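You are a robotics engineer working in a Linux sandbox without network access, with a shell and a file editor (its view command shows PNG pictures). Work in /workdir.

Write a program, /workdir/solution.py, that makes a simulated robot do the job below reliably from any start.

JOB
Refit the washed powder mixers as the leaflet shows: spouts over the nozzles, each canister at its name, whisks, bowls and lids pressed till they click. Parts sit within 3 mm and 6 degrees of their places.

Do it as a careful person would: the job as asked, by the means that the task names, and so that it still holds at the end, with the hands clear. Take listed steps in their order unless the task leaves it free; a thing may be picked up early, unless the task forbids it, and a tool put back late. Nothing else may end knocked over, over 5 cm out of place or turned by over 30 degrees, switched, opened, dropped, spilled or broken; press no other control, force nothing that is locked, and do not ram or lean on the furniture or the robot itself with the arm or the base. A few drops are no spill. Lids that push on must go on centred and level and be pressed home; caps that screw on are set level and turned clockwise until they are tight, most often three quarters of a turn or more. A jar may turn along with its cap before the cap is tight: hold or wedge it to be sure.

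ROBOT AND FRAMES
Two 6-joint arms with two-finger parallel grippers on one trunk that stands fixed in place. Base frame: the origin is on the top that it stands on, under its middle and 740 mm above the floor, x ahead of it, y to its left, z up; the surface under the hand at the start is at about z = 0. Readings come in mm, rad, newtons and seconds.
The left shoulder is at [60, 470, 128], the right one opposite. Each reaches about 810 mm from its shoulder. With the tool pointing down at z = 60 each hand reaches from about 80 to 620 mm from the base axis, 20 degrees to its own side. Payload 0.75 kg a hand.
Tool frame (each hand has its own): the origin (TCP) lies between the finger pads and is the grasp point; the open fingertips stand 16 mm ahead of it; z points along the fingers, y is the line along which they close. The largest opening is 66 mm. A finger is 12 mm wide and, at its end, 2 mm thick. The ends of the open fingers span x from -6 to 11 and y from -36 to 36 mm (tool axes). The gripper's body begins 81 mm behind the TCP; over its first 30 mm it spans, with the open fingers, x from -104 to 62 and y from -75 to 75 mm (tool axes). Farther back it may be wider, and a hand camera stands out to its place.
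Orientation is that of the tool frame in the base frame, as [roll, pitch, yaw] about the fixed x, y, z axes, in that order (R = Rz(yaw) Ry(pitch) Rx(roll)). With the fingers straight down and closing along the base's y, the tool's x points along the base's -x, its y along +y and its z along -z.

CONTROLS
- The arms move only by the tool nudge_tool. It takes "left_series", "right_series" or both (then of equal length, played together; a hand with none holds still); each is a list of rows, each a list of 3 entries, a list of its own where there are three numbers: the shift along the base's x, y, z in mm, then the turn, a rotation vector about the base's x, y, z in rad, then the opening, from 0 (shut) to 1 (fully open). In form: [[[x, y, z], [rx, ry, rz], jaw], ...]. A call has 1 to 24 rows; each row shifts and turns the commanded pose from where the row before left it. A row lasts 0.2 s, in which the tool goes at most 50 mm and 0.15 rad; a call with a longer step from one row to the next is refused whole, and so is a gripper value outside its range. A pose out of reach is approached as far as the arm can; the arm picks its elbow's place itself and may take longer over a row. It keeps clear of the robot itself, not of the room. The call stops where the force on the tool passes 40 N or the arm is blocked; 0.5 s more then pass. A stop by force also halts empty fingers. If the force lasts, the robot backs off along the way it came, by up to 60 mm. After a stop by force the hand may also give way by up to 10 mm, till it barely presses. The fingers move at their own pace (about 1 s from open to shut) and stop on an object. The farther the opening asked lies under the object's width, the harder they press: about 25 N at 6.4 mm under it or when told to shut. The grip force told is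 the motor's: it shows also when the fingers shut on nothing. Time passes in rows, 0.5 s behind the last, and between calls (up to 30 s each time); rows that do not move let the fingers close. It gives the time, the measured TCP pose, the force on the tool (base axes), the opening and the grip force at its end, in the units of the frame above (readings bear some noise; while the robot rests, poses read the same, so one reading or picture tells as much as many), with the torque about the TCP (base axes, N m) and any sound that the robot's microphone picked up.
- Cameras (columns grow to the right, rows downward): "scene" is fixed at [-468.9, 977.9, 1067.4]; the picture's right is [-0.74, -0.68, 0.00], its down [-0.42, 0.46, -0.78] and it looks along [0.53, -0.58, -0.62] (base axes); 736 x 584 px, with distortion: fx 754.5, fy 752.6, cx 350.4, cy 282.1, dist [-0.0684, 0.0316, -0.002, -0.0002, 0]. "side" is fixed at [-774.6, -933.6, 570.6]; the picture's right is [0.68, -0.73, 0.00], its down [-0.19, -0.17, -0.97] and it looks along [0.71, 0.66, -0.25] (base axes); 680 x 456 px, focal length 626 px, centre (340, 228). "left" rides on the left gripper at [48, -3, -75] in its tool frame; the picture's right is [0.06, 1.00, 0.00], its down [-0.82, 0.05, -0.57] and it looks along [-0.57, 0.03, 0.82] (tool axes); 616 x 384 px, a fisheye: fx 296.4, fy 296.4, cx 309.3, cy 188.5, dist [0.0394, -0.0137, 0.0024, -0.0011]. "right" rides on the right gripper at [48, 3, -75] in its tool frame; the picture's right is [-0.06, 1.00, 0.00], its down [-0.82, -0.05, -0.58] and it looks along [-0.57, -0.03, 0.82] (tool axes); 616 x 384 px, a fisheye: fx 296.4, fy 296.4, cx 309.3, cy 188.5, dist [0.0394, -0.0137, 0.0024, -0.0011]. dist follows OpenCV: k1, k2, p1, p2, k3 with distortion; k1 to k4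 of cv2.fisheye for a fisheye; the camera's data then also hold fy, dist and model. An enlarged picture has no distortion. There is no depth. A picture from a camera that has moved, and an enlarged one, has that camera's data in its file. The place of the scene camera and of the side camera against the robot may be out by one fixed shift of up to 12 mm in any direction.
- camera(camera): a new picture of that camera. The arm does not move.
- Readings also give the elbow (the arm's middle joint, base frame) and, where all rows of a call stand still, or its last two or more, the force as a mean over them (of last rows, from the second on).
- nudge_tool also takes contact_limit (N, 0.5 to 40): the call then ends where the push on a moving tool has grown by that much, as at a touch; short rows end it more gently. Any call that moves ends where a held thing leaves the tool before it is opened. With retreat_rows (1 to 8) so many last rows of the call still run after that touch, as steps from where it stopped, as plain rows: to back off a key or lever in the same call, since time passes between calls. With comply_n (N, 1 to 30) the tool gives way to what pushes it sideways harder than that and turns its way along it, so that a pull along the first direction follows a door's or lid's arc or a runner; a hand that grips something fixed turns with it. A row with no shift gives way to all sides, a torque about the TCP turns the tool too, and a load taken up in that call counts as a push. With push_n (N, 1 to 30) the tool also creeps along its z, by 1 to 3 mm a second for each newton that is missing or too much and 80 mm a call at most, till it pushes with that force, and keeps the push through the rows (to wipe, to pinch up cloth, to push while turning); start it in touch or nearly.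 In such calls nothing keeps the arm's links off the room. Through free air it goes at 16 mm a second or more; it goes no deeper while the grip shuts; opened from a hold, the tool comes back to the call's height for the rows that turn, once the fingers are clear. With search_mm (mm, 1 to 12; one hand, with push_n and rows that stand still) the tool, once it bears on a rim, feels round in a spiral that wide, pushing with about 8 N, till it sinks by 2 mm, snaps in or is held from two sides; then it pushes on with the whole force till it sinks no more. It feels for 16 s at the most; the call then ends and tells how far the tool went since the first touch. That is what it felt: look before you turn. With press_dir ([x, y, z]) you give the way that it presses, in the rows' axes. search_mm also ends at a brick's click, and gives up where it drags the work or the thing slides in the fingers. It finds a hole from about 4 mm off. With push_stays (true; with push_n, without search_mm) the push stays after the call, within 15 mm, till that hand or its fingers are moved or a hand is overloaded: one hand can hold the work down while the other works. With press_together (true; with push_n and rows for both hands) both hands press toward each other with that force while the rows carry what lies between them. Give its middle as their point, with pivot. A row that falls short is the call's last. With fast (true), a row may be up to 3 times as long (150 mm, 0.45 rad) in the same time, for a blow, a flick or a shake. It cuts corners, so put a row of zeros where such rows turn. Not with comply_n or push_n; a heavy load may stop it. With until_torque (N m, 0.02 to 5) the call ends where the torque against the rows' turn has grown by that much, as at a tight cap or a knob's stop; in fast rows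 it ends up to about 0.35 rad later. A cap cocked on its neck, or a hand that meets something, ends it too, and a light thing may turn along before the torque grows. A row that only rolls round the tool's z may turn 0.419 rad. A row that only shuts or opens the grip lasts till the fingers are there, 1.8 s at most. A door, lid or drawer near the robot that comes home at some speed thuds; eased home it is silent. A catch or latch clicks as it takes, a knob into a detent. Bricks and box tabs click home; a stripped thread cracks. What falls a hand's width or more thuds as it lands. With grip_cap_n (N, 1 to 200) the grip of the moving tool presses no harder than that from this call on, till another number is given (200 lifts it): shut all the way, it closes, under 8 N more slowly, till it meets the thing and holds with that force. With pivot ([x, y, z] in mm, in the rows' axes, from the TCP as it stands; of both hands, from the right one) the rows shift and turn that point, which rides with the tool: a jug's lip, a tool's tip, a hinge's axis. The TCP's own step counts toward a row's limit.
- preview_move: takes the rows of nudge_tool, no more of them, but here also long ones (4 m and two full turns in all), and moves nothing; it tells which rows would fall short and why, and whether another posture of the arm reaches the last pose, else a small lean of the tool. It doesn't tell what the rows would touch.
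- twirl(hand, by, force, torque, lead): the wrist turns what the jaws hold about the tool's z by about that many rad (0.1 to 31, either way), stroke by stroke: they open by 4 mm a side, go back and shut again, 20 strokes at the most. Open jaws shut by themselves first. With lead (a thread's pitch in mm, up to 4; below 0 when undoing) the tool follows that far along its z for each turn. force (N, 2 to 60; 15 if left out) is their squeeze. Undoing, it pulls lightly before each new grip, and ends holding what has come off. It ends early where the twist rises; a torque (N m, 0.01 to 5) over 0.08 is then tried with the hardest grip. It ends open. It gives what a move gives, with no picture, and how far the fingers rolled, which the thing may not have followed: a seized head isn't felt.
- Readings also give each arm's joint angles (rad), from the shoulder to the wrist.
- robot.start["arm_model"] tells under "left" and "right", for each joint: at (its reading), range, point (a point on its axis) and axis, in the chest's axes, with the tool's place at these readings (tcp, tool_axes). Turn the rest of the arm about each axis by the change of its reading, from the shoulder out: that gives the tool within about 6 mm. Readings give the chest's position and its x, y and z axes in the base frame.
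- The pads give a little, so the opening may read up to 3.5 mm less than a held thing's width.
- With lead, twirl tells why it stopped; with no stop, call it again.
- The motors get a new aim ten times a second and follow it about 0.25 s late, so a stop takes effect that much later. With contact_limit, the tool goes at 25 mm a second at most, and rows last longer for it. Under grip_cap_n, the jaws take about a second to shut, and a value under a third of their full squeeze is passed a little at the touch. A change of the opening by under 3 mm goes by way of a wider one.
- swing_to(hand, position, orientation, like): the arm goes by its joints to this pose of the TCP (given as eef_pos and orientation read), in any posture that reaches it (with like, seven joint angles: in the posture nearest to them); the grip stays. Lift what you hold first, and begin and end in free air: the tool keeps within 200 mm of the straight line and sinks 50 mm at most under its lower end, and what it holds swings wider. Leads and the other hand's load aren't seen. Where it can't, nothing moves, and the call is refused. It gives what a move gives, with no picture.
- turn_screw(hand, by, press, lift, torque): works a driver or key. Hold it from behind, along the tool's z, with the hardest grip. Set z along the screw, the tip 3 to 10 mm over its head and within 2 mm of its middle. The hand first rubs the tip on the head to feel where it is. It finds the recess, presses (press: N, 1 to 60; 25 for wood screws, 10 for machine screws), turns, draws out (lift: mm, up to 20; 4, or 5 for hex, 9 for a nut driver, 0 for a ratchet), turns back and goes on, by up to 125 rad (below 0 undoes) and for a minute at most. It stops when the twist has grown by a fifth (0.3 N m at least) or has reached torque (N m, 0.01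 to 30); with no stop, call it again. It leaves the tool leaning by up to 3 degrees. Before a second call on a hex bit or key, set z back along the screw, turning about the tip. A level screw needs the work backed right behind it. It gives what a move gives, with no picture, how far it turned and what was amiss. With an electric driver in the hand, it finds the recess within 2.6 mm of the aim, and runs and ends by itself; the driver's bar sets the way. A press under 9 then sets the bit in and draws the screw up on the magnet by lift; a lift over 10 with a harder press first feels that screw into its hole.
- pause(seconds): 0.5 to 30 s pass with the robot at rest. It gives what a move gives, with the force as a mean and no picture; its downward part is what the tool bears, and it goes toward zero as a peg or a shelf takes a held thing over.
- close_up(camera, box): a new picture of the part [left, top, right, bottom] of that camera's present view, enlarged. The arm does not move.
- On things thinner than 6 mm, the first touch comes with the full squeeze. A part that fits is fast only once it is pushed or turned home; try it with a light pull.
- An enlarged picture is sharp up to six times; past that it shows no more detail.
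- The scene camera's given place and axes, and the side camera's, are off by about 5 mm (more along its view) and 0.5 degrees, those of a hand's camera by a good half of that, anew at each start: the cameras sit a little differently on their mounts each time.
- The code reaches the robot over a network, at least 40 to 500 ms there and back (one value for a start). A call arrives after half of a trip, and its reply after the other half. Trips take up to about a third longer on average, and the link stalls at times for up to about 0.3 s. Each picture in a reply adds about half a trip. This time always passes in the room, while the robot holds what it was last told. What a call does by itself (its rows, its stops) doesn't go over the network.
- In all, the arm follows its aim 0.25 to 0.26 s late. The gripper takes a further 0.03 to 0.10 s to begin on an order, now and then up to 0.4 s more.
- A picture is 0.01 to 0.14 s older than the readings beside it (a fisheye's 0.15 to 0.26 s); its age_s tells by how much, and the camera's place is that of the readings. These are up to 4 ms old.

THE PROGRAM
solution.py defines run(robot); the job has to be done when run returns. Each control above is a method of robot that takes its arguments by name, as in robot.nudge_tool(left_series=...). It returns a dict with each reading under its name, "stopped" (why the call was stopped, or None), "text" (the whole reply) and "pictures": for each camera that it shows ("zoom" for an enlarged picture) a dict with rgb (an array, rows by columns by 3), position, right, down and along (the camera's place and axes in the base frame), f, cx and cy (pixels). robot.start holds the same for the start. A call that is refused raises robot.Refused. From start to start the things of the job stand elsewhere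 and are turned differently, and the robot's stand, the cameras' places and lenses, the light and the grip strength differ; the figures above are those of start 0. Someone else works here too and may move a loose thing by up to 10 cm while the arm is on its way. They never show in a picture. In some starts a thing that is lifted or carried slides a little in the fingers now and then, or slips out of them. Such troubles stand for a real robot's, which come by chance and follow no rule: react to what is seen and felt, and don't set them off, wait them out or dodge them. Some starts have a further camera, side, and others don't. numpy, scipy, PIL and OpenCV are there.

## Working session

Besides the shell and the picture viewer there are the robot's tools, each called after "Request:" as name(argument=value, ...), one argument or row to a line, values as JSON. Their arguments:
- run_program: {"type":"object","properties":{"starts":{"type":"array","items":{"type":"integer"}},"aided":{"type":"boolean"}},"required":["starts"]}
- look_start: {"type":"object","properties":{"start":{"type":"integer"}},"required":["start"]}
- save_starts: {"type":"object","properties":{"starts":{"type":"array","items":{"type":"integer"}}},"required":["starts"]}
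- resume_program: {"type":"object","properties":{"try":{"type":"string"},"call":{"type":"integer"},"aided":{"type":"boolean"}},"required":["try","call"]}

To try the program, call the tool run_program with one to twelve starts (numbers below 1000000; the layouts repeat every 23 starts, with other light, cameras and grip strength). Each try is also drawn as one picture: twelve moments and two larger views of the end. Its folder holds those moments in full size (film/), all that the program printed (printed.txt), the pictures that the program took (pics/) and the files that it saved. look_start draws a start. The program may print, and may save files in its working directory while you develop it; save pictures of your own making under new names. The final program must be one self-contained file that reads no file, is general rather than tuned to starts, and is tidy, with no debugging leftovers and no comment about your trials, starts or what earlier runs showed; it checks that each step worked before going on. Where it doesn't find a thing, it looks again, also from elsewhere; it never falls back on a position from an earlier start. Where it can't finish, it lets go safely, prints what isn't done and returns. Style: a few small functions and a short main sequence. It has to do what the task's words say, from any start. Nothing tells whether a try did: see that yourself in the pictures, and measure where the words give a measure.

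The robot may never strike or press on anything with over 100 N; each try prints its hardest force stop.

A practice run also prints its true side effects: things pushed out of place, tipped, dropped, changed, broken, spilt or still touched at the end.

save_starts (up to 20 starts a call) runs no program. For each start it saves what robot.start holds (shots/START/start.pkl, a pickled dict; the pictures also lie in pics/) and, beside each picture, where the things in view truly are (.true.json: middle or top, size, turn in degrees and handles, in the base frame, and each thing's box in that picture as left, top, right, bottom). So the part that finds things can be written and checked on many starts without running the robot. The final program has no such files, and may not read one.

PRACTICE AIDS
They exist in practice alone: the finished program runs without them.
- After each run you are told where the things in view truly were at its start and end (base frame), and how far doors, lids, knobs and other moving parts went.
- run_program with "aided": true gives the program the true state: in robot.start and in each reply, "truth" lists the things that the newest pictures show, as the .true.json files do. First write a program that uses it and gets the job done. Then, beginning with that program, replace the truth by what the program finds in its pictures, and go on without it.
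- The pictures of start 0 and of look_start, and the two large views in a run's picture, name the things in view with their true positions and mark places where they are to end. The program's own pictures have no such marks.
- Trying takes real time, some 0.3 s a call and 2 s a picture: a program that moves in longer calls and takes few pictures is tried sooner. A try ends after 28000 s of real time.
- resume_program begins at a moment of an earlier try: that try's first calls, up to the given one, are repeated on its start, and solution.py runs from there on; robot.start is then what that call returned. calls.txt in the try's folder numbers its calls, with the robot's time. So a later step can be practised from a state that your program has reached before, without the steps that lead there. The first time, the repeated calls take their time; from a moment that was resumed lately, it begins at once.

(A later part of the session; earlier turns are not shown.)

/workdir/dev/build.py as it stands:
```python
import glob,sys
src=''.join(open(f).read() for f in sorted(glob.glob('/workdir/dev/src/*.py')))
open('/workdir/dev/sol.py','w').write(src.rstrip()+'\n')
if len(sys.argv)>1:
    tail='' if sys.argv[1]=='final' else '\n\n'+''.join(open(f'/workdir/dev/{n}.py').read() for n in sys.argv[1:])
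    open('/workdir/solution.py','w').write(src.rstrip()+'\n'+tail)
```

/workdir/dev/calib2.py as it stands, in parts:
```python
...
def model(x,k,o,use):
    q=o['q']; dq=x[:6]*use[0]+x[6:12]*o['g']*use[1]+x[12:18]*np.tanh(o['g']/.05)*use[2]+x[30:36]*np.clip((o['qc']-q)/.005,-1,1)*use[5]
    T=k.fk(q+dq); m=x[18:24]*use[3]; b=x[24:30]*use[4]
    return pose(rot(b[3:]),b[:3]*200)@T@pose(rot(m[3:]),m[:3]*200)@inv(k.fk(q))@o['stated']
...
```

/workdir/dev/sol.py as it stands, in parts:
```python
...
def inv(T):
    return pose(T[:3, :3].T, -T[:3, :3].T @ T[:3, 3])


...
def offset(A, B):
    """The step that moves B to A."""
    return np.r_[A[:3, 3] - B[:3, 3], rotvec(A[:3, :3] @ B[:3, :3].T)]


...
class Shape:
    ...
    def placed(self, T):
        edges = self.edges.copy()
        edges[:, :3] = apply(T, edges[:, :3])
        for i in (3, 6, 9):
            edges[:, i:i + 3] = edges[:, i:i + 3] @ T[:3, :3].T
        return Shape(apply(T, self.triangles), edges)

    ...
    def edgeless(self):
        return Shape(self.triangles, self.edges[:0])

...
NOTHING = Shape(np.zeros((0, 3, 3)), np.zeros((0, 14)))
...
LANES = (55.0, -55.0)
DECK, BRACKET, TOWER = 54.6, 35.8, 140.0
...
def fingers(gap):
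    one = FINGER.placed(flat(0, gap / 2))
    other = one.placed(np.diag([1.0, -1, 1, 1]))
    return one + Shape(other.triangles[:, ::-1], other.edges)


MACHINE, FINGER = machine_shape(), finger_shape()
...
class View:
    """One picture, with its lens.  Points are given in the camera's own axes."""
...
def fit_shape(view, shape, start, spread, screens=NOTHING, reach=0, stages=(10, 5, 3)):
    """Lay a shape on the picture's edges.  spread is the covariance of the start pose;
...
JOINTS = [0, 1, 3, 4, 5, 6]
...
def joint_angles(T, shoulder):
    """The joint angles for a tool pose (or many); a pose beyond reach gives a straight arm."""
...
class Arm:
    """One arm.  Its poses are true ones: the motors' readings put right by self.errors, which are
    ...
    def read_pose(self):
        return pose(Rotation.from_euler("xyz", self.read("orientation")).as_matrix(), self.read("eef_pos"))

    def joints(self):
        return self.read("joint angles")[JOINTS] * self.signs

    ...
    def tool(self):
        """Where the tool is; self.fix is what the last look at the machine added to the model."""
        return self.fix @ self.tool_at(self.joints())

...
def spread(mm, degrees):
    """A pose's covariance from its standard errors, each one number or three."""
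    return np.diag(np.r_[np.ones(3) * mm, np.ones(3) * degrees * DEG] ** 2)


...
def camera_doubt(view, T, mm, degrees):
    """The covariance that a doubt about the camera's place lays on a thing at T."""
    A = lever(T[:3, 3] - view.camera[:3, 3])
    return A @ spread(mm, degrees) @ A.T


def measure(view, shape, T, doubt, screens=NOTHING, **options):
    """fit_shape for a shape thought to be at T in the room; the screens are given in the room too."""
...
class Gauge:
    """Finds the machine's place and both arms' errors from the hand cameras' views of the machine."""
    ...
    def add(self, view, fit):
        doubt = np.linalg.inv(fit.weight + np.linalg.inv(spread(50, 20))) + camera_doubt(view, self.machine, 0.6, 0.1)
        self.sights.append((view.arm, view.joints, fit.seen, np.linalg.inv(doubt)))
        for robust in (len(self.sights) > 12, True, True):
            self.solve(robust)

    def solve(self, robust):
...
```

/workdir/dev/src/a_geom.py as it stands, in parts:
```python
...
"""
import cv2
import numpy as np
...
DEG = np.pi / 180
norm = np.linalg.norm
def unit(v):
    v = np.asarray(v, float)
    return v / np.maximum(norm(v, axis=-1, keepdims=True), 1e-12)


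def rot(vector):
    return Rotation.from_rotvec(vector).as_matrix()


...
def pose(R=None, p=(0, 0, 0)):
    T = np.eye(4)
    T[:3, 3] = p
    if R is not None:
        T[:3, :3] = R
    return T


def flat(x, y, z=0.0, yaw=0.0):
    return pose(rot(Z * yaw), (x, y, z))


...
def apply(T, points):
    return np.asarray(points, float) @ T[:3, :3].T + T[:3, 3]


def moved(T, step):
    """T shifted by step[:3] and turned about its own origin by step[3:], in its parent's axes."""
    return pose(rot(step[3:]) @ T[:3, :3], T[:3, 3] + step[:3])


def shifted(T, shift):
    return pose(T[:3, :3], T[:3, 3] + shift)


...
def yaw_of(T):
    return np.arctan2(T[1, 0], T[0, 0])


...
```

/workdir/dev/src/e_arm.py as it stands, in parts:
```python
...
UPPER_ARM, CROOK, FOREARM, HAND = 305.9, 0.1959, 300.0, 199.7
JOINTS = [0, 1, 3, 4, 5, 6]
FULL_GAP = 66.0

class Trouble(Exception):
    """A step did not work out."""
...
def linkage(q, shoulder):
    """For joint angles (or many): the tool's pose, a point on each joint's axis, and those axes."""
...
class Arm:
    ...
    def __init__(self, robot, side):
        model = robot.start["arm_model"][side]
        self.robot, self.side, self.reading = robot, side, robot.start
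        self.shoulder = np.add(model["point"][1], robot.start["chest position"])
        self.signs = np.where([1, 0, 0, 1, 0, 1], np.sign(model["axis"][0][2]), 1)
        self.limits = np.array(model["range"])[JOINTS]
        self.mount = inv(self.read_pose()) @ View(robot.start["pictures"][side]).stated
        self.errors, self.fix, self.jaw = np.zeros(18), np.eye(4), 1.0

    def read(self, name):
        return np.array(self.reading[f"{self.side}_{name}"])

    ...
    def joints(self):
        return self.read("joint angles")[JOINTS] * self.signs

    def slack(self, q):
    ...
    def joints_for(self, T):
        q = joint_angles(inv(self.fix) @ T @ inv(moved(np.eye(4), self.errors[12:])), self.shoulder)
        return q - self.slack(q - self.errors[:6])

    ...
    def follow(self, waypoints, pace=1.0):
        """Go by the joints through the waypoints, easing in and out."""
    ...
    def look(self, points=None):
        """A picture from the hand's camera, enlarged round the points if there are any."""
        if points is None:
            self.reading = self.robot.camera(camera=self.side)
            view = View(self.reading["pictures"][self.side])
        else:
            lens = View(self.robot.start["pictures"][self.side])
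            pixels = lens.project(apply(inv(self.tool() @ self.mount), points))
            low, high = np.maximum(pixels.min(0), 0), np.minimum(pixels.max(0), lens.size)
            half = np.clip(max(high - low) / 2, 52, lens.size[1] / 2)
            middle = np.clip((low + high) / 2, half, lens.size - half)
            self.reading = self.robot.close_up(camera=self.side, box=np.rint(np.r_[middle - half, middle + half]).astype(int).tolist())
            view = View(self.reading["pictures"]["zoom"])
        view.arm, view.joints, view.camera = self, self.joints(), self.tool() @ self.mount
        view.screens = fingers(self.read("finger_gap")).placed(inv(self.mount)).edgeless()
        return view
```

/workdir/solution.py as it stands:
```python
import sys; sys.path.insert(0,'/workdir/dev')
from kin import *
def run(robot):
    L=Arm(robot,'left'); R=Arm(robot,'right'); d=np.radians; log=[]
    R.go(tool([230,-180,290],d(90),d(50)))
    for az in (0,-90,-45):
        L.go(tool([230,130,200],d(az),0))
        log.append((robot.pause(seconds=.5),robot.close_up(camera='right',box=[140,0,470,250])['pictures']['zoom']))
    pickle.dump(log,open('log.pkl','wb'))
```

```bash
cd /workdir; cat > dev/t1.py <<'E'
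from tools import *
class R: pass
E1=[];E2=[];E3=[]
for s in range(23):
    r=R(); r.start=pickle.load(open(f'shots/{s}/start.pkl','rb'))
    a=Arm(r,'left'); C=View(r.start['pictures']['left']).stated
    qm=np.array(r.start['arm_model']['left']['at'])[JOINTS]*a.signs
    E1.append(offset(inv(a.read_pose())@C,np.eye(4))); E2.append(offset(inv(a.tool())@C,np.eye(4))); E3.append(np.r_[(a.joints()-qm)*1e3])
    if s<4: print(qm/0.00153398,(joint_angles(a.read_pose(),a.shoulder)-qm)*1e3)
k=[1,1,1,1e3,1e3,1e3]
print(np.mean(E1,0)*k,np.std(E1,0)*k); print(np.mean(E2,0)*k,np.std(E2,0)*k); print(np.std(E3,0))
E
python3 dev/t1.py
```

```text
[-687.33  225.28  571.96   -1.02 1264.19 -684.26] [-0.52 -1.25  1.74  1.63 -0.86 -1.52]
[  -1.14 -216.97 1036.51    1.02 1240.29   -1.36] [-0.36 -1.44  1.66  0.04 -0.37 -1.08]
[-690.06  251.22  531.68   -1.02 1279.78 -686.76] [ 0.3  -0.87  1.57  0.79 -0.26  0.66]
[  -2.84 -217.09 1035.72    1.14 1240.29    3.98] [ 0.88 -0.74  0.67  0.02 -0.68 -0.42]
[  47.68   -2.89  -74.56 -489.72 -461.82 1459.6 ] [0.27 0.32 0.19 1.06 1.39 1.04]
[  47.86   -2.9   -74.44 -490.39 -462.3  1458.99] [0.33 0.37 0.28 1.29 1.64 1.2 ]
[0.53 0.48 0.61 0.63 0.51 0.58]
```

```bash
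cd /workdir; cat > dev/t1.py <<'E'
from tools import *; import kin
class R: pass
r=R(); r.start=pickle.load(open(f'shots/5/start.pkl','rb'))
am,L=pickle.load(open(f'runs/007_start5/log.pkl','rb')); a=Arm(r,'left'); E1=[];E2=[];E3=[]
for l in L:
    if l['tag']=='calib' and l['h']=='left':
        a.reading=l['r']; C=View(l['zoom']).stated
        E1.append(offset(inv(a.read_pose())@C,a.mount)); E2.append(offset(inv(a.tool())@C,a.mount)); E3.append(offset(inv(a.tool())@a.read_pose(),np.eye(4)))
k=[1,1,1,1e3,1e3,1e3]
for E in (E1,E2,E3): print(np.mean(E,0)*k,np.std(E,0)*k)
F=[l for l in L if l['tag']=='finger']
for l in F: print(l['r']['right_joint angles'],l['r']['right_eef_pos'],l['r']['right_orientation'],l['zoom']['position'])
E
python3 dev/t1.py
```

```text
[-0.15  0.06 -0.14 -2.16 -0.8  -0.28] [0.27 0.26 0.16 1.21 1.06 0.76]
[-0.32 -0.05  0.12 -1.71 -1.41 -1.25] [0.38 0.29 0.36 1.18 1.24 0.84]
[-0.21 -0.1   0.23  0.46 -0.62 -0.97] [0.23 0.21 0.33 1.11 1.11 1.07]
[-0.428, 0.044, 0.0, 1.62, 0.014, 1.494, -0.428] [396.1, -620.3, 197.7] [3.123, -0.007, 3.138] [ 349.3 -618.7  273.4]
[-0.429, 0.044, 0.0, 1.62, 0.017, 1.489, -0.428] [397.4, -620.2, 197.8] [3.123, -0.002, 3.138] [ 350.2 -618.7  273. ]
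[-0.429, 0.044, 0.0, 1.62, 0.016, 1.489, -0.428] [397.3, -620.6, 197.8] [3.123, -0.002, 3.138] [ 350.2 -619.   273. ]
[-0.429, 0.044, 0.0, 1.618, 0.014, 1.489, -0.428] [397.2, -621.1, 197.7] [3.124, -0.003, 3.138] [ 350.3 -619.2  273. ]
[-0.429, 0.045, 0.0, 1.618, 0.012, 1.489, -0.428] [397.2, -621.4, 197.7] [3.126, -0.003, 3.138] [ 350.3 -619.4  273. ]
[-0.429, 0.045, 0.0, 1.618, 0.012, 1.489, -0.428] [397.2, -621.6, 197.6] [3.128, -0.003, 3.138] [ 350.2 -619.5  273. ]
```

```bash
cd /workdir; python3 - <<'E'
p='dev/src/e_arm.py'; s=open(p).read()
s=s.replace('''        return self.read("joint angles")[JOINTS] * self.signs
''','''        return joint_angles(self.read_pose(), self.shoulder)
''').replace('''        self.signs = np.where([1, 0, 0, 1, 0, 1], np.sign(model["axis"][0][2]), 1)
        self.limits = np.array(model["range"])[JOINTS]
''','''        self.limits = np.array(model["range"])[[0, 1, 3, 4, 5, 6]]
''').replace("JOINTS = [0, 1, 3, 4, 5, 6]\n","")
s=s.replace('''        self.errors, self.fix, self.jaw = np.zeros(18), np.eye(4), 1.0
''','''        self.errors, self.fix, self.jaw, self.load = np.zeros(18), np.eye(4), 1.0, None
''')
open(p,'w').write(s)
E
cat > dev/src/g_room.py <<'E'
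# ------------------------------------------------------ obstacles and paths

def cuboid(x0, x1, y0, y1, z0, z1):
    return flat((x0 + x1) / 2, (y0 + y1) / 2, (z0 + z1) / 2), np.array([x1 - x0, y1 - y0, z1 - z0]) / 2, False


def cylinder(radius, z0, z1, x=0.0, y=0.0):
    return flat(x, y, (z0 + z1) / 2), np.array([radius, radius, (z1 - z0) / 2]), True


def set_at(T, solids):
    return [(T @ S, half, is_round) for S, half, is_round in solids]


MACHINE_SOLIDS = ([cuboid(-34.3, 39.6, -99.2, 99.2, 0, DECK), cuboid(39.6, 165.2, -99.2, 99.2, 0, TOWER),
                   cuboid(-67.8, -34.3, -79.6, 79.6, BRACKET - 4, BRACKET), cuboid(-36.5, 168, -117.4, 117.4, 0, 3.1)]
                  + [solid for y in LANES for solid in (cuboid(42, 162, y - 32.6, y + 32.6, 100, 148),
                                                        cylinder(14.8, 40, 65, y=y), cylinder(3, 40, 76, y=y))])
ROBOT_SOLIDS = ([cylinder(50, 0, 90)] + set_at(pose(rot(-30 * DEG * Y), (0, 0, 60)), [cylinder(32, 0, 600)])
                + [solid for y in (470, -470) for solid in (cylinder(100, 0, 20, 60, y), cylinder(62, 0, 170, 60, y),
                                                            cuboid(-150, 0, y - 55, y + 55, 0, 70))])


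def clearances(balls, solids):
    """How far each ball (x, y, z, radius) stays from the table and the solids."""
    centres = balls[..., :3].reshape(-1, 3)
    gaps, low, high = centres[:, 2].copy(), centres.min(0), centres.max(0)
    for T, half, is_round in solids:
        if norm(np.clip(T[:3, 3], low, high) - T[:3, 3]) < norm(half) + 70:
            local = np.abs((centres - T[:3, 3]) @ T[:3, :3])
            if is_round:
                local[:, 0], local[:, 1] = np.hypot(local[:, 0], local[:, 1]), 0
            beyond = local - half
            gaps = np.minimum(gaps, norm(np.maximum(beyond, 0), axis=1) + np.minimum(beyond.max(1), 0))
    return gaps.reshape(balls.shape[:-1]) - balls[..., 3]


def hand_balls(gap):
    """Balls that cover the hand, in the tool's axes."""
    half = []
    for z in (15.9, 9, 1, -8, -18):
        u = (15.9 - z) / 67
        half += [(x, y, z, 4 * u) for x in np.linspace(-1.2 - 24 * u, 9 + 13 * u, 3) for y in (7 * u, 1.6 + 30 * u)]
    half += [(x, y, z, 12) for z, xs, ys in ((-33, (-11, 10), (14, 17)), (-50, (-17, 0, 19), (15, 25)), (-68, (-15, 15), (25,)))
             for x in xs for y in ys]
    half = np.array(half) + [0, gap / 2, 0, 0]
    body = [(x, y, -84, 17) for x in (-12, 14) for y in (-60, -36, -12, 12, 36, 60)]
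    body += [(50, 0, -78, 17), (34, 0, -86, 14), (-48, 0, -116, 22), (-80, 8, -116, 33), (-80, -8, -116, 33),
             (0, 0, -125, 40), (0, 0, -160, 42), (0, 0, -200, 48)]
    return np.vstack([half, half * [1, -1, 1, 1], body])


def arm_clearance(arm, q, balls, solids):
    """The least clearance of the forearm and of the balls that ride on the tool, for each row of true joint angles."""
    T, points, _ = linkage(q, arm.shoulder)
    share = np.linspace(0.15, 0.8, 5)[:, None]
    centres = np.concatenate([balls[:, :3] @ np.swapaxes(T[:, :3, :3], 1, 2) + T[:, None, :3, 3],
                              points[:, 2:3] * share + points[:, 3:4] * (1 - share)], 1)
    radii = np.broadcast_to(np.r_[balls[:, 3], [36] * 5][:, None], centres.shape[:2] + (1,))
    return clearances(np.concatenate([centres, radii], -1), solids).min(1)


def joint_room(arm, q):
    """How far true joint angles stay from the joints' limits, a straight elbow and a straight wrist."""
    low, high = arm.limits.T + arm.errors[:6]
    low[2], low[4] = max(CROOK, CROOK + arm.errors[2]) + 0.17, 0.25
    return np.minimum(q - low, high - 0.04 - q).min(-1)


def hand_pose(point, heading, tilt, roll=0.0):
    """The tool leaning toward the heading; with no roll its camera rides behind it."""
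    return pose(rot(Z * heading) @ rot(Y * (np.pi - tilt)) @ rot(Z * roll), point)


def raised(arm, q, height):
    """The joint angles with the tool at that height at least, drawn in as far as the arm's reach asks."""
    T = linkage(q, arm.shoulder)[0]
    T[2, 3] = max(T[2, 3], height)
    wrist = T[:3, 3] - HAND * T[:3, 2] - arm.shoulder
    T[:2, 3] -= wrist[:2] * max(0, 1 - np.sqrt(max(585 ** 2 - wrist[2] ** 2, 100 ** 2)) / norm(wrist[:2]))
    return joint_angles(T, arm.shoulder)


def home(arm):
    return hand_pose(arm.shoulder + [250, 0, 190], 0, 0.1)


def carried_balls(arm):
    balls = hand_balls(max(arm.jaw * FULL_GAP, arm.read("finger_gap")))
    if arm.load:
        points = arm.load.kind.shape.edges[:, :3]
        points = apply(arm.load.in_hand, points[::len(points) // 60])
        balls = np.vstack([balls, np.c_[points, np.full(len(points), 2)]])
    return balls


def routes(arm, start, goal):
    """Waypoints from start to goal, the plainest first."""
    yield [goal]
    for height in (90, 130, 170, 210, 250, 290, 330, 380):
        yield [raised(arm, start, height), raised(arm, goal, height), goal]
    for height in (170, 250, 330):
        a, b = raised(arm, start, height), raised(arm, goal, height)
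        rest = joint_angles(home(arm), arm.shoulder)
        yield [a, np.r_[a[0], rest[1:3], a[3:]], np.r_[b[0], rest[1:3], b[3:]], b, goal]


def travel(arm, T, solids):
    """Take the hand and its load to T by a way that stays clear of the solids."""
    start, goal = (joint_angles(U, arm.shoulder) for U in (arm.tool(), T))
    balls = carried_balls(arm)
    ends = arm_clearance(arm, np.array([start, goal]), balls, solids)
    best, best_room = None, -np.inf
    for route in routes(arm, start, goal):
        path = np.vstack([np.linspace(a, b, 16) for a, b in zip([start] + route, route)])
        tips = linkage(path, arm.shoulder)[0][:, :3, 3]
        gone = np.r_[0, np.cumsum(norm(np.diff(tips, axis=0), axis=1) + 100 * norm(np.diff(path[:, 3:], axis=0), axis=1))]
        wanted = np.minimum(25, np.minimum(ends[0] - 1 + 0.15 * gone, ends[1] - 1 + 0.15 * (gone[-1] - gone)))
        room = min(np.min(arm_clearance(arm, path, balls, solids) - wanted), 100 * joint_room(arm, path).min() + 12)
        if room > best_room:
            best, best_room = route, room
        if room >= 0:
            break
    if best_room < -12:
        raise Trouble("no clear way for the hand")
    stopped = arm.follow([arm.joints_for(linkage(q, arm.shoulder)[0]) for q in best], 0.8 if arm.load else 1.0)
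    if stopped:
        raise Trouble(f"the hand was stopped on its way: {stopped}")


E
cat > dev/src/h_start.py <<'E'
# ------------------------------------------------------- getting the bearings

def watching(arm, target, distance, heading, tilt, roll=0.0):
    """The tool's pose from which its camera has the target just above the middle of its picture."""
    T = hand_pose((0, 0, 0), heading, tilt, roll)
    return shifted(T, target - apply(T @ arm.mount, distance * unit([0, -0.15, 1])))


def find_mount(arm, views):
    """Where the camera truly sits on the hand, from how it sees the fingers."""
    start, doubt = inv(arm.mount), spread(2.5, 0.3)
    fits = [fit_shape(view, fingers(view.gap), start, doubt, reach=30, stages=(10, 5, 3)) for view in views]
    fits = [fit for fit in fits if fit.support > 0.7]
    if fits:
        weight = sum(fit.weight for fit in fits) + np.linalg.inv(doubt)
        arm.mount = inv(moved(start, np.linalg.solve(weight, sum(fit.weight @ offset(fit.T, start) for fit in fits))))
    return bool(fits)


def sight_machine(view, gauge, screens=NOTHING):
    """Measure the machine in a view, from where the gauge expects it."""
    doubt = gauge.doubt(view)
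    reach = 3 * np.sqrt(np.trace(doubt[:3, :3])) * view.focal[0] / norm(gauge.machine[:3, 3] - view.camera[:3, 3])
    return measure(view, MACHINE, gauge.machine, 2 * doubt, screens, reach=int(np.clip(reach, 8, 60)), stages=(9, 5, 3, 3))


def search_machine(view):
    """The best of many tries to lay the machine on a picture, anywhere between the arms."""
    fits = []
    for x, y, yaw in itertools.product((230, 310, 390), (-80, 0, 80), (-0.1, 0.1)):
        T = flat(x, y, 0, yaw)
        fits.append(measure(view, MACHINE, T, spread((40, 40, 1), (0.1, 0.1, 6)) + camera_doubt(view, T, 8, 2.5),
                            reach=45, stages=(12, 8, 5)))
    best = max(fits, key=lambda fit: fit.support * np.sqrt(fit.count))
    return measure(view, MACHINE, best.T, spread(10, 2), stages=(6, 4, 3))


E
sed -i 's/^import cv2$/import itertools\n\nimport cv2/' dev/src/a_geom.py
python3 - <<'E'
p='/workdir/dev/src/e_arm.py'; s=open(p).read()
s=s.replace('''        view.arm, view.joints, view.camera = self, self.joints(), self.tool() @ self.mount
        view.screens = fingers(self.read("finger_gap")).placed(inv(self.mount)).edgeless()
''','''        view.arm, view.joints, view.gap = self, self.joints(), self.read("finger_gap")
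        view.camera, view.screens = self.tool() @ self.mount, fingers(view.gap).placed(inv(self.mount)).edgeless()
''')
open(p,'w').write(s)
E
cat > dev/rec.py <<'E'
import pickle,time,copy,zlib
class Recorder:
    """dev only: logs every call"""
    def __init__(s,robot):
        s._r=robot; s.start=robot.start; s.Refused=robot.Refused; s.f=open('calls.pkl','wb'); s.n=0; pickle.dump(('start',{},robot.start),s.f); s.t0=time.time()
    def __getattr__(s,name):
        def call(**kw):
            r=getattr(s._r,name)(**kw); s.n+=1; s.last=r
            pickle.dump((name,kw,r),s.f); s.f.flush(); return r
        return call
def load(path):
    out=[]
    with open(path,'rb') as f:
        while True:
            try: out.append(pickle.load(f))
            except (EOFError,pickle.UnpicklingError): return out
class End(BaseException): pass
class Replay:
    Refused=ValueError
    def __init__(s,path,strict=True):
        s.calls=load(path if path.endswith('.pkl') else path+'/calls.pkl'); s.start=s.calls[0][2]; s.n=0; s.strict=strict
    def __getattr__(s,name):
        def call(**kw):
            s.n+=1
            while s.n<len(s.calls) and s.calls[s.n][0]!=name:
                if s.strict: raise End(f'diverged at {s.n}: {name} vs {s.calls[s.n][0]}')
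                s.n+=1
            if s.n>=len(s.calls): raise End('end of log')
            s.last=s.calls[s.n][2]; return s.last
        return call
E
cat > dev/x_calib.py <<'E'
import sys,time; sys.path.insert(0,'/workdir/dev')
from rec import Recorder
np.set_printoptions(precision=2,suppress=True,linewidth=170)
def calibrate(robot):
    arms=[Arm(robot,s) for s in ('left','right')]; gauge=None
    for a in arms: travel(a,home(a),ROBOT_SOLIDS+[cuboid(100,600,-600,600,0,200)])
    for a,sg in zip(arms,(-1,1)):
        views=[]
        for n,(d,hd,tl,rl) in enumerate([(400,55,10,0),(340,15,12,0),(330,90,0,0),(300,40,35,130),(300,70,25,-80),(260,10,0,20)]):
            M=gauge.machine if gauge else flat(300,0)
            solids=ROBOT_SOLIDS+set_at(M,MACHINE_SOLIDS)+[cuboid(0,700,-650,650,0,110)]
            T=watching(a,apply(M,(40,0,80)),d,sg*hd*DEG,tl*DEG,sg*rl*DEG)
            q=joint_angles(T,a.shoulder)
            if joint_room(a,q)<0: print('skip',n,q); continue
            travel(a,T,solids)
            if n==0:
                for i in range(1): views.append(a.look([apply(a.tool(),(x,y,z)) for x in (-10,10) for y in (-45,45) for z in (20,-10)]))
                m0=a.mount; print('mount',find_mount(a,views),offset(a.mount,m0))
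            v=a.look(); t=time.process_time()
            if gauge is None:
                f=search_machine(v); gauge=Gauge(arms,flat(*f.T[:2,3],0,yaw_of(f.T)))
            else: f=sight_machine(v,gauge)
            e=offset(f.T,gauge.machine)
            if f.support>.4: gauge.add(v,f)
            print(a.side,n,'sup %.2f n %d'%(f.support,f.count),e*[1,1,1,57,57,57],'M',gauge.machine[:3,3],'%.1f cpu %.1f'%(yaw_of(gauge.machine)/DEG,time.process_time()-t),v.camera[:3,3])
        travel(a,home(a),solids)
    for a in arms: print(a.errors*np.r_[[1e3]*12,1,1,1,1e3,1e3,1e3])
    return arms,gauge
def run(robot):
    t=time.time(); robot=Recorder(robot); calibrate(robot); print('real',time.time()-t,robot.n)
E
python3 dev/build.py x_calib; python3 -c "import solution"
```

```text
(no output)
```

Request:
run_program(
  starts=[0,1,2,3],
)

```text
start 0: the program crashed; ended at 11 s after 4 calls; force stops 0; side effects: none; picture: runs/010_start0/film.png
truly, at the start (base frame, mm): bowl seal middle [393.0, 256.0, 5.0], turned -44.0 degrees; drink nozzle middle [77.0, -49.0, 17.0], turned -94.0 degrees; steam trap middle [176.0, 75.0, 10.0], turned 144.0 degrees; matcha canister middle [310.0, -399.0, 50.0], turned 59.0 degrees; bowl seal middle [230.0, 326.0, 5.0], turned -166.0 degrees; drink nozzle middle [246.0, -175.0, 25.0], turned -91.0 degrees; steam trap middle [56.0, 228.0, 10.0], turned 138.0 degrees; cocoa canister middle [352.0, 473.0, 50.0], turned 10.0 degrees; whisk wheel middle [246.0, 227.0, 13.0], turned 52.0 degrees; mixer bowl middle [351.0, -116.0, 31.0], turned 145.0 degrees; canister lid middle [523.0, -195.0, 14.0], turned 130.0 degrees; whisk wheel middle [523.0, 226.0, 13.0], turned 165.0 degrees; mixer bowl middle [366.0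, -252.0, 31.0], turned -87.0 degrees; canister lid middle [465.0, 366.0, 14.0], turned -19.0 degrees; nozzle stand middle [246.0, -148.0, 11.0], turned -91.0 degrees
truly, at the end (base frame, mm): bowl seal middle [393.0, 256.0, 5.0], turned -44.0 degrees; drink nozzle middle [77.0, -49.0, 17.0], turned -94.0 degrees; steam trap middle [176.0, 75.0, 10.0], turned 144.0 degrees; matcha canister middle [310.0, -399.0, 50.0], turned 59.0 degrees; bowl seal middle [230.0, 326.0, 5.0], turned -166.0 degrees; drink nozzle middle [246.0, -175.0, 25.0], turned -91.0 degrees; steam trap middle [56.0, 228.0, 10.0], turned 138.0 degrees; cocoa canister middle [352.0, 473.0, 50.0], turned 10.0 degrees; whisk wheel middle [246.0, 227.0, 13.0], turned 52.0 degrees; mixer bowl middle [351.0, -116.0, 31.0], turned 145.0 degrees; canister lid middle [523.0, -195.0, 14.0], turned 130.0 degrees; whisk wheel middle [523.0, 226.0, 13.0], turned 165.0 degrees; mixer bowl middle [366.0, -252.0, 31.0], turned -87.0 degrees; canister lid middle [465.0, 366.0, 14.0], turned -19.0 degrees; nozzle stand middle [246.0, -148.0, 11.0], turned -91.0 degrees
Traceback (most recent call last):
  File "solution.py", line 801, in run
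    t=time.time(); robot=Recorder(robot); calibrate(robot); print('real',time.time()-t,robot.n)
                                          ~~~~~~~~~^^^^^^^
  File "solution.py", line 788, in calibrate
    for i in range(1): views.append(a.look([apply(a.tool(),(x,y,z)) for x in (-10,10) for y in (-45,45) for z in (20,-10)]))
                                    ~~~~~~^^^^^^^^^^^^^^^^^^^^^^^^^^^^^^^^^^^^^^^^^^^^^^^^^^^^^^^^^^^^^^^^^^^^^^^^^^^^^^^^^
  File "solution.py", line 524, in look
    view.arm, view.joints, view.gap = self, self.joints(), self.read("finger_gap")
                                            ~~~~~~~~~~~^^
  File "solution.py", line 467, in joints
    return joint_angles(self.read_pose(), self.shoulder)
                        ~~~~~~~~~~~~~~^^
  File "solution.py", line 464, in read_pose
    return pose(Rotation.from_euler("xyz", self.read("orientation")).as_matrix(), self.read("eef_pos"))
                                           ~~~~~~~~~^^^^^^^^^^^^^^^
  File "solution.py", line 461, in read
    return np.array(self.reading[f"{self.side}_{name}"])
                    ~~~~~~~~~~~~^^^^^^^^^^^^^^^^^^^^^^^
KeyError: 'left_orientation'

start 1: the program crashed; ended at 9 s after 4 calls; force stops 0; side effects: none; picture: runs/010_start1/film.png
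truly, at the start (base frame, mm): bowl seal middle [294.0, 315.0, 5.0], turned -62.0 degrees; drink nozzle middle [327.0, -162.0, 21.0], turned -81.0 degrees; steam trap middle [514.0, 278.0, 10.0], turned 89.0 degrees; matcha canister middle [330.0, -487.0, 50.0], turned -122.0 degrees; bowl seal middle [436.0, 223.0, 5.0], turned 85.0 degrees; drink nozzle middle [235.0, -189.0, 25.0], turned -167.0 degrees; steam trap middle [64.0, 172.0, 10.0], turned 67.0 degrees; cocoa canister middle [442.0, 425.0, 50.0], turned -176.0 degrees; whisk wheel middle [324.0, 120.0, 13.0], turned -131.0 degrees; mixer bowl middle [366.0, -243.0, 31.0], turned -78.0 degrees; canister lid middle [575.0, -120.0, 14.0], turned -42.0 degrees; whisk wheel middle [552.0, 8.0, 13.0], turned 84.0 degrees; mixer bowl middle [345.0, -357.0, 31.0], turned -88.0 degrees; canister lid middle [535.0, 109.0, 14.0], turned -173.0 degrees; nozzle stand middle [213.0, -182.0, 11.0], turned -79.0 degrees
truly, at the end (base frame, mm): bowl seal middle [294.0, 315.0, 5.0], turned -62.0 degrees; drink nozzle middle [327.0, -162.0, 21.0], turned -81.0 degrees; steam trap middle [514.0, 278.0, 10.0], turned 89.0 degrees; matcha canister middle [330.0, -487.0, 50.0], turned -122.0 degrees; bowl seal middle [436.0, 223.0, 5.0], turned 85.0 degrees; drink nozzle middle [235.0, -189.0, 25.0], turned -167.0 degrees; steam trap middle [64.0, 172.0, 10.0], turned 67.0 degrees; cocoa canister middle [442.0, 425.0, 50.0], turned -176.0 degrees; whisk wheel middle [324.0, 120.0, 13.0], turned -131.0 degrees; mixer bowl middle [366.0, -243.0, 31.0], turned -78.0 degrees; canister lid middle [575.0, -120.0, 14.0], turned -42.0 degrees; whisk wheel middle [552.0, 8.0, 13.0], turned 84.0 degrees; mixer bowl middle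 [345.0, -357.0, 31.0], turned -88.0 degrees; canister lid middle [535.0, 109.0, 14.0], turned -173.0 degrees; nozzle stand middle [213.0, -182.0, 11.0], turned -79.0 degrees
Traceback (most recent call last):
  File "solution.py", line 801, in run
    t=time.time(); robot=Recorder(robot); calibrate(robot); print('real',time.time()-t,robot.n)
                                          ~~~~~~~~~^^^^^^^
  File "solution.py", line 788, in calibrate
    for i in range(1): views.append(a.look([apply(a.tool(),(x,y,z)) for x in (-10,10) for y in (-45,45) for z in (20,-10)]))
                                    ~~~~~~^^^^^^^^^^^^^^^^^^^^^^^^^^^^^^^^^^^^^^^^^^^^^^^^^^^^^^^^^^^^^^^^^^^^^^^^^^^^^^^^^
  File "solution.py", line 524, in look
    view.arm, view.joints, view.gap = self, self.joints(), self.read("finger_gap")
                                            ~~~~~~~~~~~^^
  File "solution.py", line 467, in joints
    return joint_angles(self.read_pose(), self.shoulder)
                        ~~~~~~~~~~~~~~^^
  File "solution.py", line 464, in read_pose
    return pose(Rotation.from_euler("xyz", self.read("orientation")).as_matrix(), self.read("eef_pos"))
                                           ~~~~~~~~~^^^^^^^^^^^^^^^
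  File "solution.py", line 461, in read
    return np.array(self.reading[f"{self.side}_{name}"])
                    ~~~~~~~~~~~~^^^^^^^^^^^^^^^^^^^^^^^
KeyError: 'left_orientation'

start 2: the program crashed; ended at 11 s after 4 calls; force stops 0; side effects: none; picture: runs/010_start2/film.png
truly, at the start (base frame, mm): bowl seal middle [119.0, 31.0, 5.0], turned 50.0 degrees; drink nozzle middle [202.0, -65.0, 17.0], turned -50.0 degrees; steam trap middle [583.0, 98.0, 10.0], turned -92.0 degrees; matcha canister middle [263.0, -412.0, 50.0], turned -56.0 degrees; bowl seal middle [227.0, 317.0, 5.0], turned -112.0 degrees; drink nozzle middle [149.0, -200.0, 25.0], turned -99.0 degrees; steam trap middle [222.0, 410.0, 10.0], turned -175.0 degrees; cocoa canister middle [376.0, 432.0, 50.0], turned 59.0 degrees; whisk wheel middle [121.0, -64.0, 13.0], turned -37.0 degrees; mixer bowl middle [382.0, -111.0, 31.0], turned -11.0 degrees; canister lid middle [540.0, -137.0, 14.0], turned -9.0 degrees; whisk wheel middle [59.0, 306.0, 13.0], turned -174.0 degrees; mixer bowl middle [274.0, -158.0, 31.0], turned -131.0 degrees; canister lid middle [370.0, 246.0, 14.0], turned -2.0 degrees; nozzle stand middle [153.0, -174.0, 11.0], turned -99.0 degrees
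truly, at the end (base frame, mm): bowl seal middle [119.0, 31.0, 5.0], turned 50.0 degrees; drink nozzle middle [202.0, -65.0, 17.0], turned -50.0 degrees; steam trap middle [583.0, 98.0, 10.0], turned -92.0 degrees; matcha canister middle [263.0, -412.0, 50.0], turned -56.0 degrees; bowl seal middle [227.0, 317.0, 5.0], turned -112.0 degrees; drink nozzle middle [149.0, -200.0, 25.0], turned -99.0 degrees; steam trap middle [222.0, 410.0, 10.0], turned -175.0 degrees; cocoa canister middle [376.0, 432.0, 50.0], turned 59.0 degrees; whisk wheel middle [121.0, -64.0, 13.0], turned -37.0 degrees; mixer bowl middle [382.0, -111.0, 31.0], turned -11.0 degrees; canister lid middle [540.0, -137.0, 14.0], turned -9.0 degrees; whisk wheel middle [59.0, 306.0, 13.0], turned -174.0 degrees; mixer bowl middle [274.0, -158.0, 31.0], turned -131.0 degrees; canister lid middle [370.0, 246.0, 14.0], turned -2.0 degrees
Traceback (most recent call last):
  File "solution.py", line 801, in run
    t=time.time(); robot=Recorder(robot); calibrate(robot); print('real',time.time()-t,robot.n)
                                          ~~~~~~~~~^^^^^^^
  File "solution.py", line 788, in calibrate
    for i in range(1): views.append(a.look([apply(a.tool(),(x,y,z)) for x in (-10,10) for y in (-45,45) for z in (20,-10)]))
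                                    ~~~~~~^^^^^^^^^^^^^^^^^^^^^^^^^^^^^^^^^^^^^^^^^^^^^^^^^^^^^^^^^^^^^^^^^^^^^^^^^^^^^^^^^
  File "solution.py", line 524, in look
    view.arm, view.joints, view.gap = self, self.joints(), self.read("finger_gap")
                                            ~~~~~~~~~~~^^
  File "solution.py", line 467, in joints
    return joint_angles(self.read_pose(), self.shoulder)
                        ~~~~~~~~~~~~~~^^
  File "solution.py", line 464, in read_pose
    return pose(Rotation.from_euler("xyz", self.read("orientation")).as_matrix(), self.read("eef_pos"))
                                           ~~~~~~~~~^^^^^^^^^^^^^^^
  File "solution.py", line 461, in read
    return np.array(self.reading[f"{self.side}_{name}"])
                    ~~~~~~~~~~~~^^^^^^^^^^^^^^^^^^^^^^^
KeyError: 'left_orientation'

start 3: the program crashed; ended at 7 s after 4 calls; force stops 0; side effects: none; picture: runs/010_start3/film.png
truly, at the start (base frame, mm): bowl seal middle [100.0, -110.0, 5.0], turned 89.0 degrees; drink nozzle middle [101.0, -108.0, 14.0], turned -14.0 degrees; steam trap middle [548.0, 5.0, 10.0], turned 177.0 degrees; matcha canister middle [326.0, -449.0, 50.0], turned 116.0 degrees; bowl seal middle [245.0, 328.0, 5.0], turned -108.0 degrees; drink nozzle middle [84.0, -221.0, 17.0], turned -133.0 degrees; steam trap middle [201.0, 130.0, 10.0], turned 133.0 degrees; cocoa canister middle [419.0, 393.0, 50.0], turned -117.0 degrees; whisk wheel middle [234.0, -64.0, 13.0], turned 120.0 degrees; mixer bowl middle [364.0, -189.0, 31.0], turned 105.0 degrees; canister lid middle [554.0, -229.0, 14.0], turned -11.0 degrees; whisk wheel middle [265.0, 420.0, 13.0], turned -54.0 degrees; mixer bowl middle [371.0, -320.0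, 31.0], turned -76.0 degrees; canister lid middle [443.0, 225.0, 14.0], turned 159.0 degrees; nozzle stand middle [255.0, -215.0, 11.0], turned -90.0 degrees
truly, at the end (base frame, mm): bowl seal middle [100.0, -110.0, 5.0], turned 89.0 degrees; drink nozzle middle [101.0, -108.0, 14.0], turned -14.0 degrees; steam trap middle [548.0, 5.0, 10.0], turned 177.0 degrees; matcha canister middle [326.0, -449.0, 50.0], turned 116.0 degrees; bowl seal middle [245.0, 328.0, 5.0], turned -108.0 degrees; drink nozzle middle [84.0, -221.0, 17.0], turned -133.0 degrees; steam trap middle [201.0, 130.0, 10.0], turned 133.0 degrees; cocoa canister middle [419.0, 393.0, 50.0], turned -117.0 degrees; whisk wheel middle [234.0, -64.0, 13.0], turned 120.0 degrees; mixer bowl middle [364.0, -189.0, 31.0], turned 105.0 degrees; canister lid middle [554.0, -229.0, 14.0], turned -11.0 degrees; whisk wheel middle [265.0, 420.0, 13.0], turned -54.0 degrees; mixer bowl middle [371.0, -320.0, 31.0], turned -76.0 degrees; canister lid middle [443.0, 225.0, 14.0], turned 159.0 degrees; nozzle stand middle [255.0, -215.0, 11.0], turned -90.0 degrees
Traceback (most recent call last):
  File "solution.py", line 801, in run
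    t=time.time(); robot=Recorder(robot); calibrate(robot); print('real',time.time()-t,robot.n)
                                          ~~~~~~~~~^^^^^^^
  File "solution.py", line 788, in calibrate
    for i in range(1): views.append(a.look([apply(a.tool(),(x,y,z)) for x in (-10,10) for y in (-45,45) for z in (20,-10)]))
                                    ~~~~~~^^^^^^^^^^^^^^^^^^^^^^^^^^^^^^^^^^^^^^^^^^^^^^^^^^^^^^^^^^^^^^^^^^^^^^^^^^^^^^^^^
  File "solution.py", line 524, in look
    view.arm, view.joints, view.gap = self, self.joints(), self.read("finger_gap")
                                            ~~~~~~~~~~~^^
  File "solution.py", line 467, in joints
    return joint_angles(self.read_pose(), self.shoulder)
                        ~~~~~~~~~~~~~~^^
  File "solution.py", line 464, in read_pose
    return pose(Rotation.from_euler("xyz", self.read("orientation")).as_matrix(), self.read("eef_pos"))
                                           ~~~~~~~~~^^^^^^^^^^^^^^^
  File "solution.py", line 461, in read
    return np.array(self.reading[f"{self.side}_{name}"])
                    ~~~~~~~~~~~~^^^^^^^^^^^^^^^^^^^^^^^
KeyError: 'left_orientation'
```

```bash
cd /workdir; python3 - <<'E'
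p='/workdir/dev/src/e_arm.py'; s=open(p).read()
s=s.replace('''            self.reading = self.robot.camera(camera=self.side)
            view = View(self.reading["pictures"][self.side])
''','''            view = View(self.robot.camera(camera=self.side)["pictures"][self.side])
''').replace('''            self.reading = self.robot.close_up(camera=self.side, box=np.rint(np.r_[middle - half, middle + half]).astype(int).tolist())
            view = View(self.reading["pictures"]["zoom"])
''','''            frame = np.rint(np.r_[middle - half, middle + half]).astype(int).tolist()
            view = View(self.robot.close_up(camera=self.side, box=frame)["pictures"]["zoom"])
''')
open(p,'w').write(s)
E
python3 dev/build.py x_calib
```

```text
(no output)
```

Request:
run_program(
  starts=[0],
)

```text
start 0: the program ran to its end; ended at 81 s after 30 calls; force stops 0; side effects: none; picture: runs/011_start0/film.png
truly, at the start (base frame, mm): bowl seal middle [393.0, 256.0, 5.0], turned -44.0 degrees; drink nozzle middle [77.0, -49.0, 17.0], turned -94.0 degrees; steam trap middle [176.0, 75.0, 10.0], turned 144.0 degrees; matcha canister middle [310.0, -399.0, 50.0], turned 59.0 degrees; bowl seal middle [230.0, 326.0, 5.0], turned -166.0 degrees; drink nozzle middle [246.0, -175.0, 25.0], turned -91.0 degrees; steam trap middle [56.0, 228.0, 10.0], turned 138.0 degrees; cocoa canister middle [352.0, 473.0, 50.0], turned 10.0 degrees; whisk wheel middle [246.0, 227.0, 13.0], turned 52.0 degrees; mixer bowl middle [351.0, -116.0, 31.0], turned 145.0 degrees; canister lid middle [523.0, -195.0, 14.0], turned 130.0 degrees; whisk wheel middle [523.0, 226.0, 13.0], turned 165.0 degrees; mixer bowl middle [366.0, -252.0, 31.0], turned -87.0 degrees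; canister lid middle [465.0, 366.0, 14.0], turned -19.0 degrees; nozzle stand middle [246.0, -148.0, 11.0], turned -91.0 degrees
truly, at the end (base frame, mm): bowl seal middle [393.0, 256.0, 5.0], turned -44.0 degrees; drink nozzle middle [77.0, -49.0, 17.0], turned -94.0 degrees; steam trap middle [176.0, 75.0, 10.0], turned 144.0 degrees; matcha canister middle [310.0, -399.0, 50.0], turned 59.0 degrees; bowl seal middle [230.0, 326.0, 5.0], turned -166.0 degrees; drink nozzle middle [246.0, -175.0, 25.0], turned -91.0 degrees; steam trap middle [56.0, 228.0, 10.0], turned 138.0 degrees; cocoa canister middle [352.0, 473.0, 50.0], turned 10.0 degrees; whisk wheel middle [246.0, 227.0, 13.0], turned 52.0 degrees; mixer bowl middle [351.0, -116.0, 31.0], turned 145.0 degrees; canister lid middle [523.0, -195.0, 14.0], turned 130.0 degrees; whisk wheel middle [523.0, 226.0, 13.0], turned 165.0 degrees; mixer bowl middle [366.0, -252.0, 31.0], turned -87.0 degrees; canister lid middle [465.0, 366.0, 14.0], turned -19.0 degrees; mixer leaflet middle [659.0, 390.0, 133.0], turned -90.0 degrees
mount True [ 0.47  1.57  0.16  0.   -0.   -0.  ]
left 0 sup 0.74 n 2665 [ 0.    0.   -1.25  1.23 -0.64  0.01] M [312.3   45.83   0.  ] -1.7 cpu 3.1 [195.93 194.51 399.  ]
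left 1 sup 0.73 n 2551 [ 0.12 -0.97 -1.26  0.22  0.22 -0.1 ] M [315.25  48.81   0.01] -0.3 cpu 0.2 [145.15  91.04 343.87]
left 2 sup 0.63 n 2549 [-1.78 -0.59 -1.34  0.22  1.58 -0.17] M [315.33  48.9    0.04] -1.3 cpu 0.2 [347.53 191.93 375.29]
left 3 sup 0.77 n 2348 [ 0.57 -0.45  1.36 -0.83 -0.04 -0.67] M [314.63  49.83   0.06] -1.5 cpu 0.2 [237.87  18.83 346.88]
left 4 sup 0.73 n 1661 [ 1.09  0.19 -1.46 -0.22 -1.1   0.41] M [316.47  47.32   0.01] -0.3 cpu 0.2 [426.61 223.11 313.31]
left 5 sup 0.78 n 2325 [-0.16 -0.71  2.19 -0.33 -0.09 -0.05] M [316.46  47.39   0.01] -0.2 cpu 0.2 [247.41  21.47 318.14]
mount True [-0.28  1.51 -2.3  -0.    0.    0.  ]
right 0 sup 0.76 n 2800 [-11.81 -12.56  -7.49  -1.65   1.14   1.8 ] M [320.4   49.72   0.01] 0.3 cpu 0.2 [ 209.61 -144.74  399.31]
right 1 sup 0.73 n 2551 [-0.33 -1.41 -3.02 -0.34 -0.01  0.01] M [319.52  49.03   0.01] 0.2 cpu 0.3 [152.97   7.52 344.15]
skip 2 [ 0.96  0.75  0.2   0.    2.2  -0.61]
right 3 sup 0.76 n 2297 [ 1.28  0.96  0.95  0.08  0.01 -0.15] M [319.24  48.9   -0.01] 0.2 cpu 0.2 [232.59  81.3  340.09]
right 4 sup 0.72 n 1631 [ 1.36  0.95  1.73  0.22 -0.13 -0.04] M [318.23  48.53   0.01] 0.0 cpu 0.2 [ 434.5  -126.31  315.04]
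skip 5 [ 1.16  0.89  0.2  -0.    2.06  1.34]
[  4.36   5.11  -8.49 -14.44 -10.43 -30.     0.    -0.17   1.01  -3.45  -0.12  -0.    -0.62   0.21  -0.04   1.37  -2.13  -0.47]
[  4.54  -2.96 -10.23 -12.57 -33.83  28.86   0.    -0.36   4.59   2.23  -1.09  -0.    -0.74   0.36   0.1   -1.42   1.78   0.45]
real 87.52366471290588 30
```

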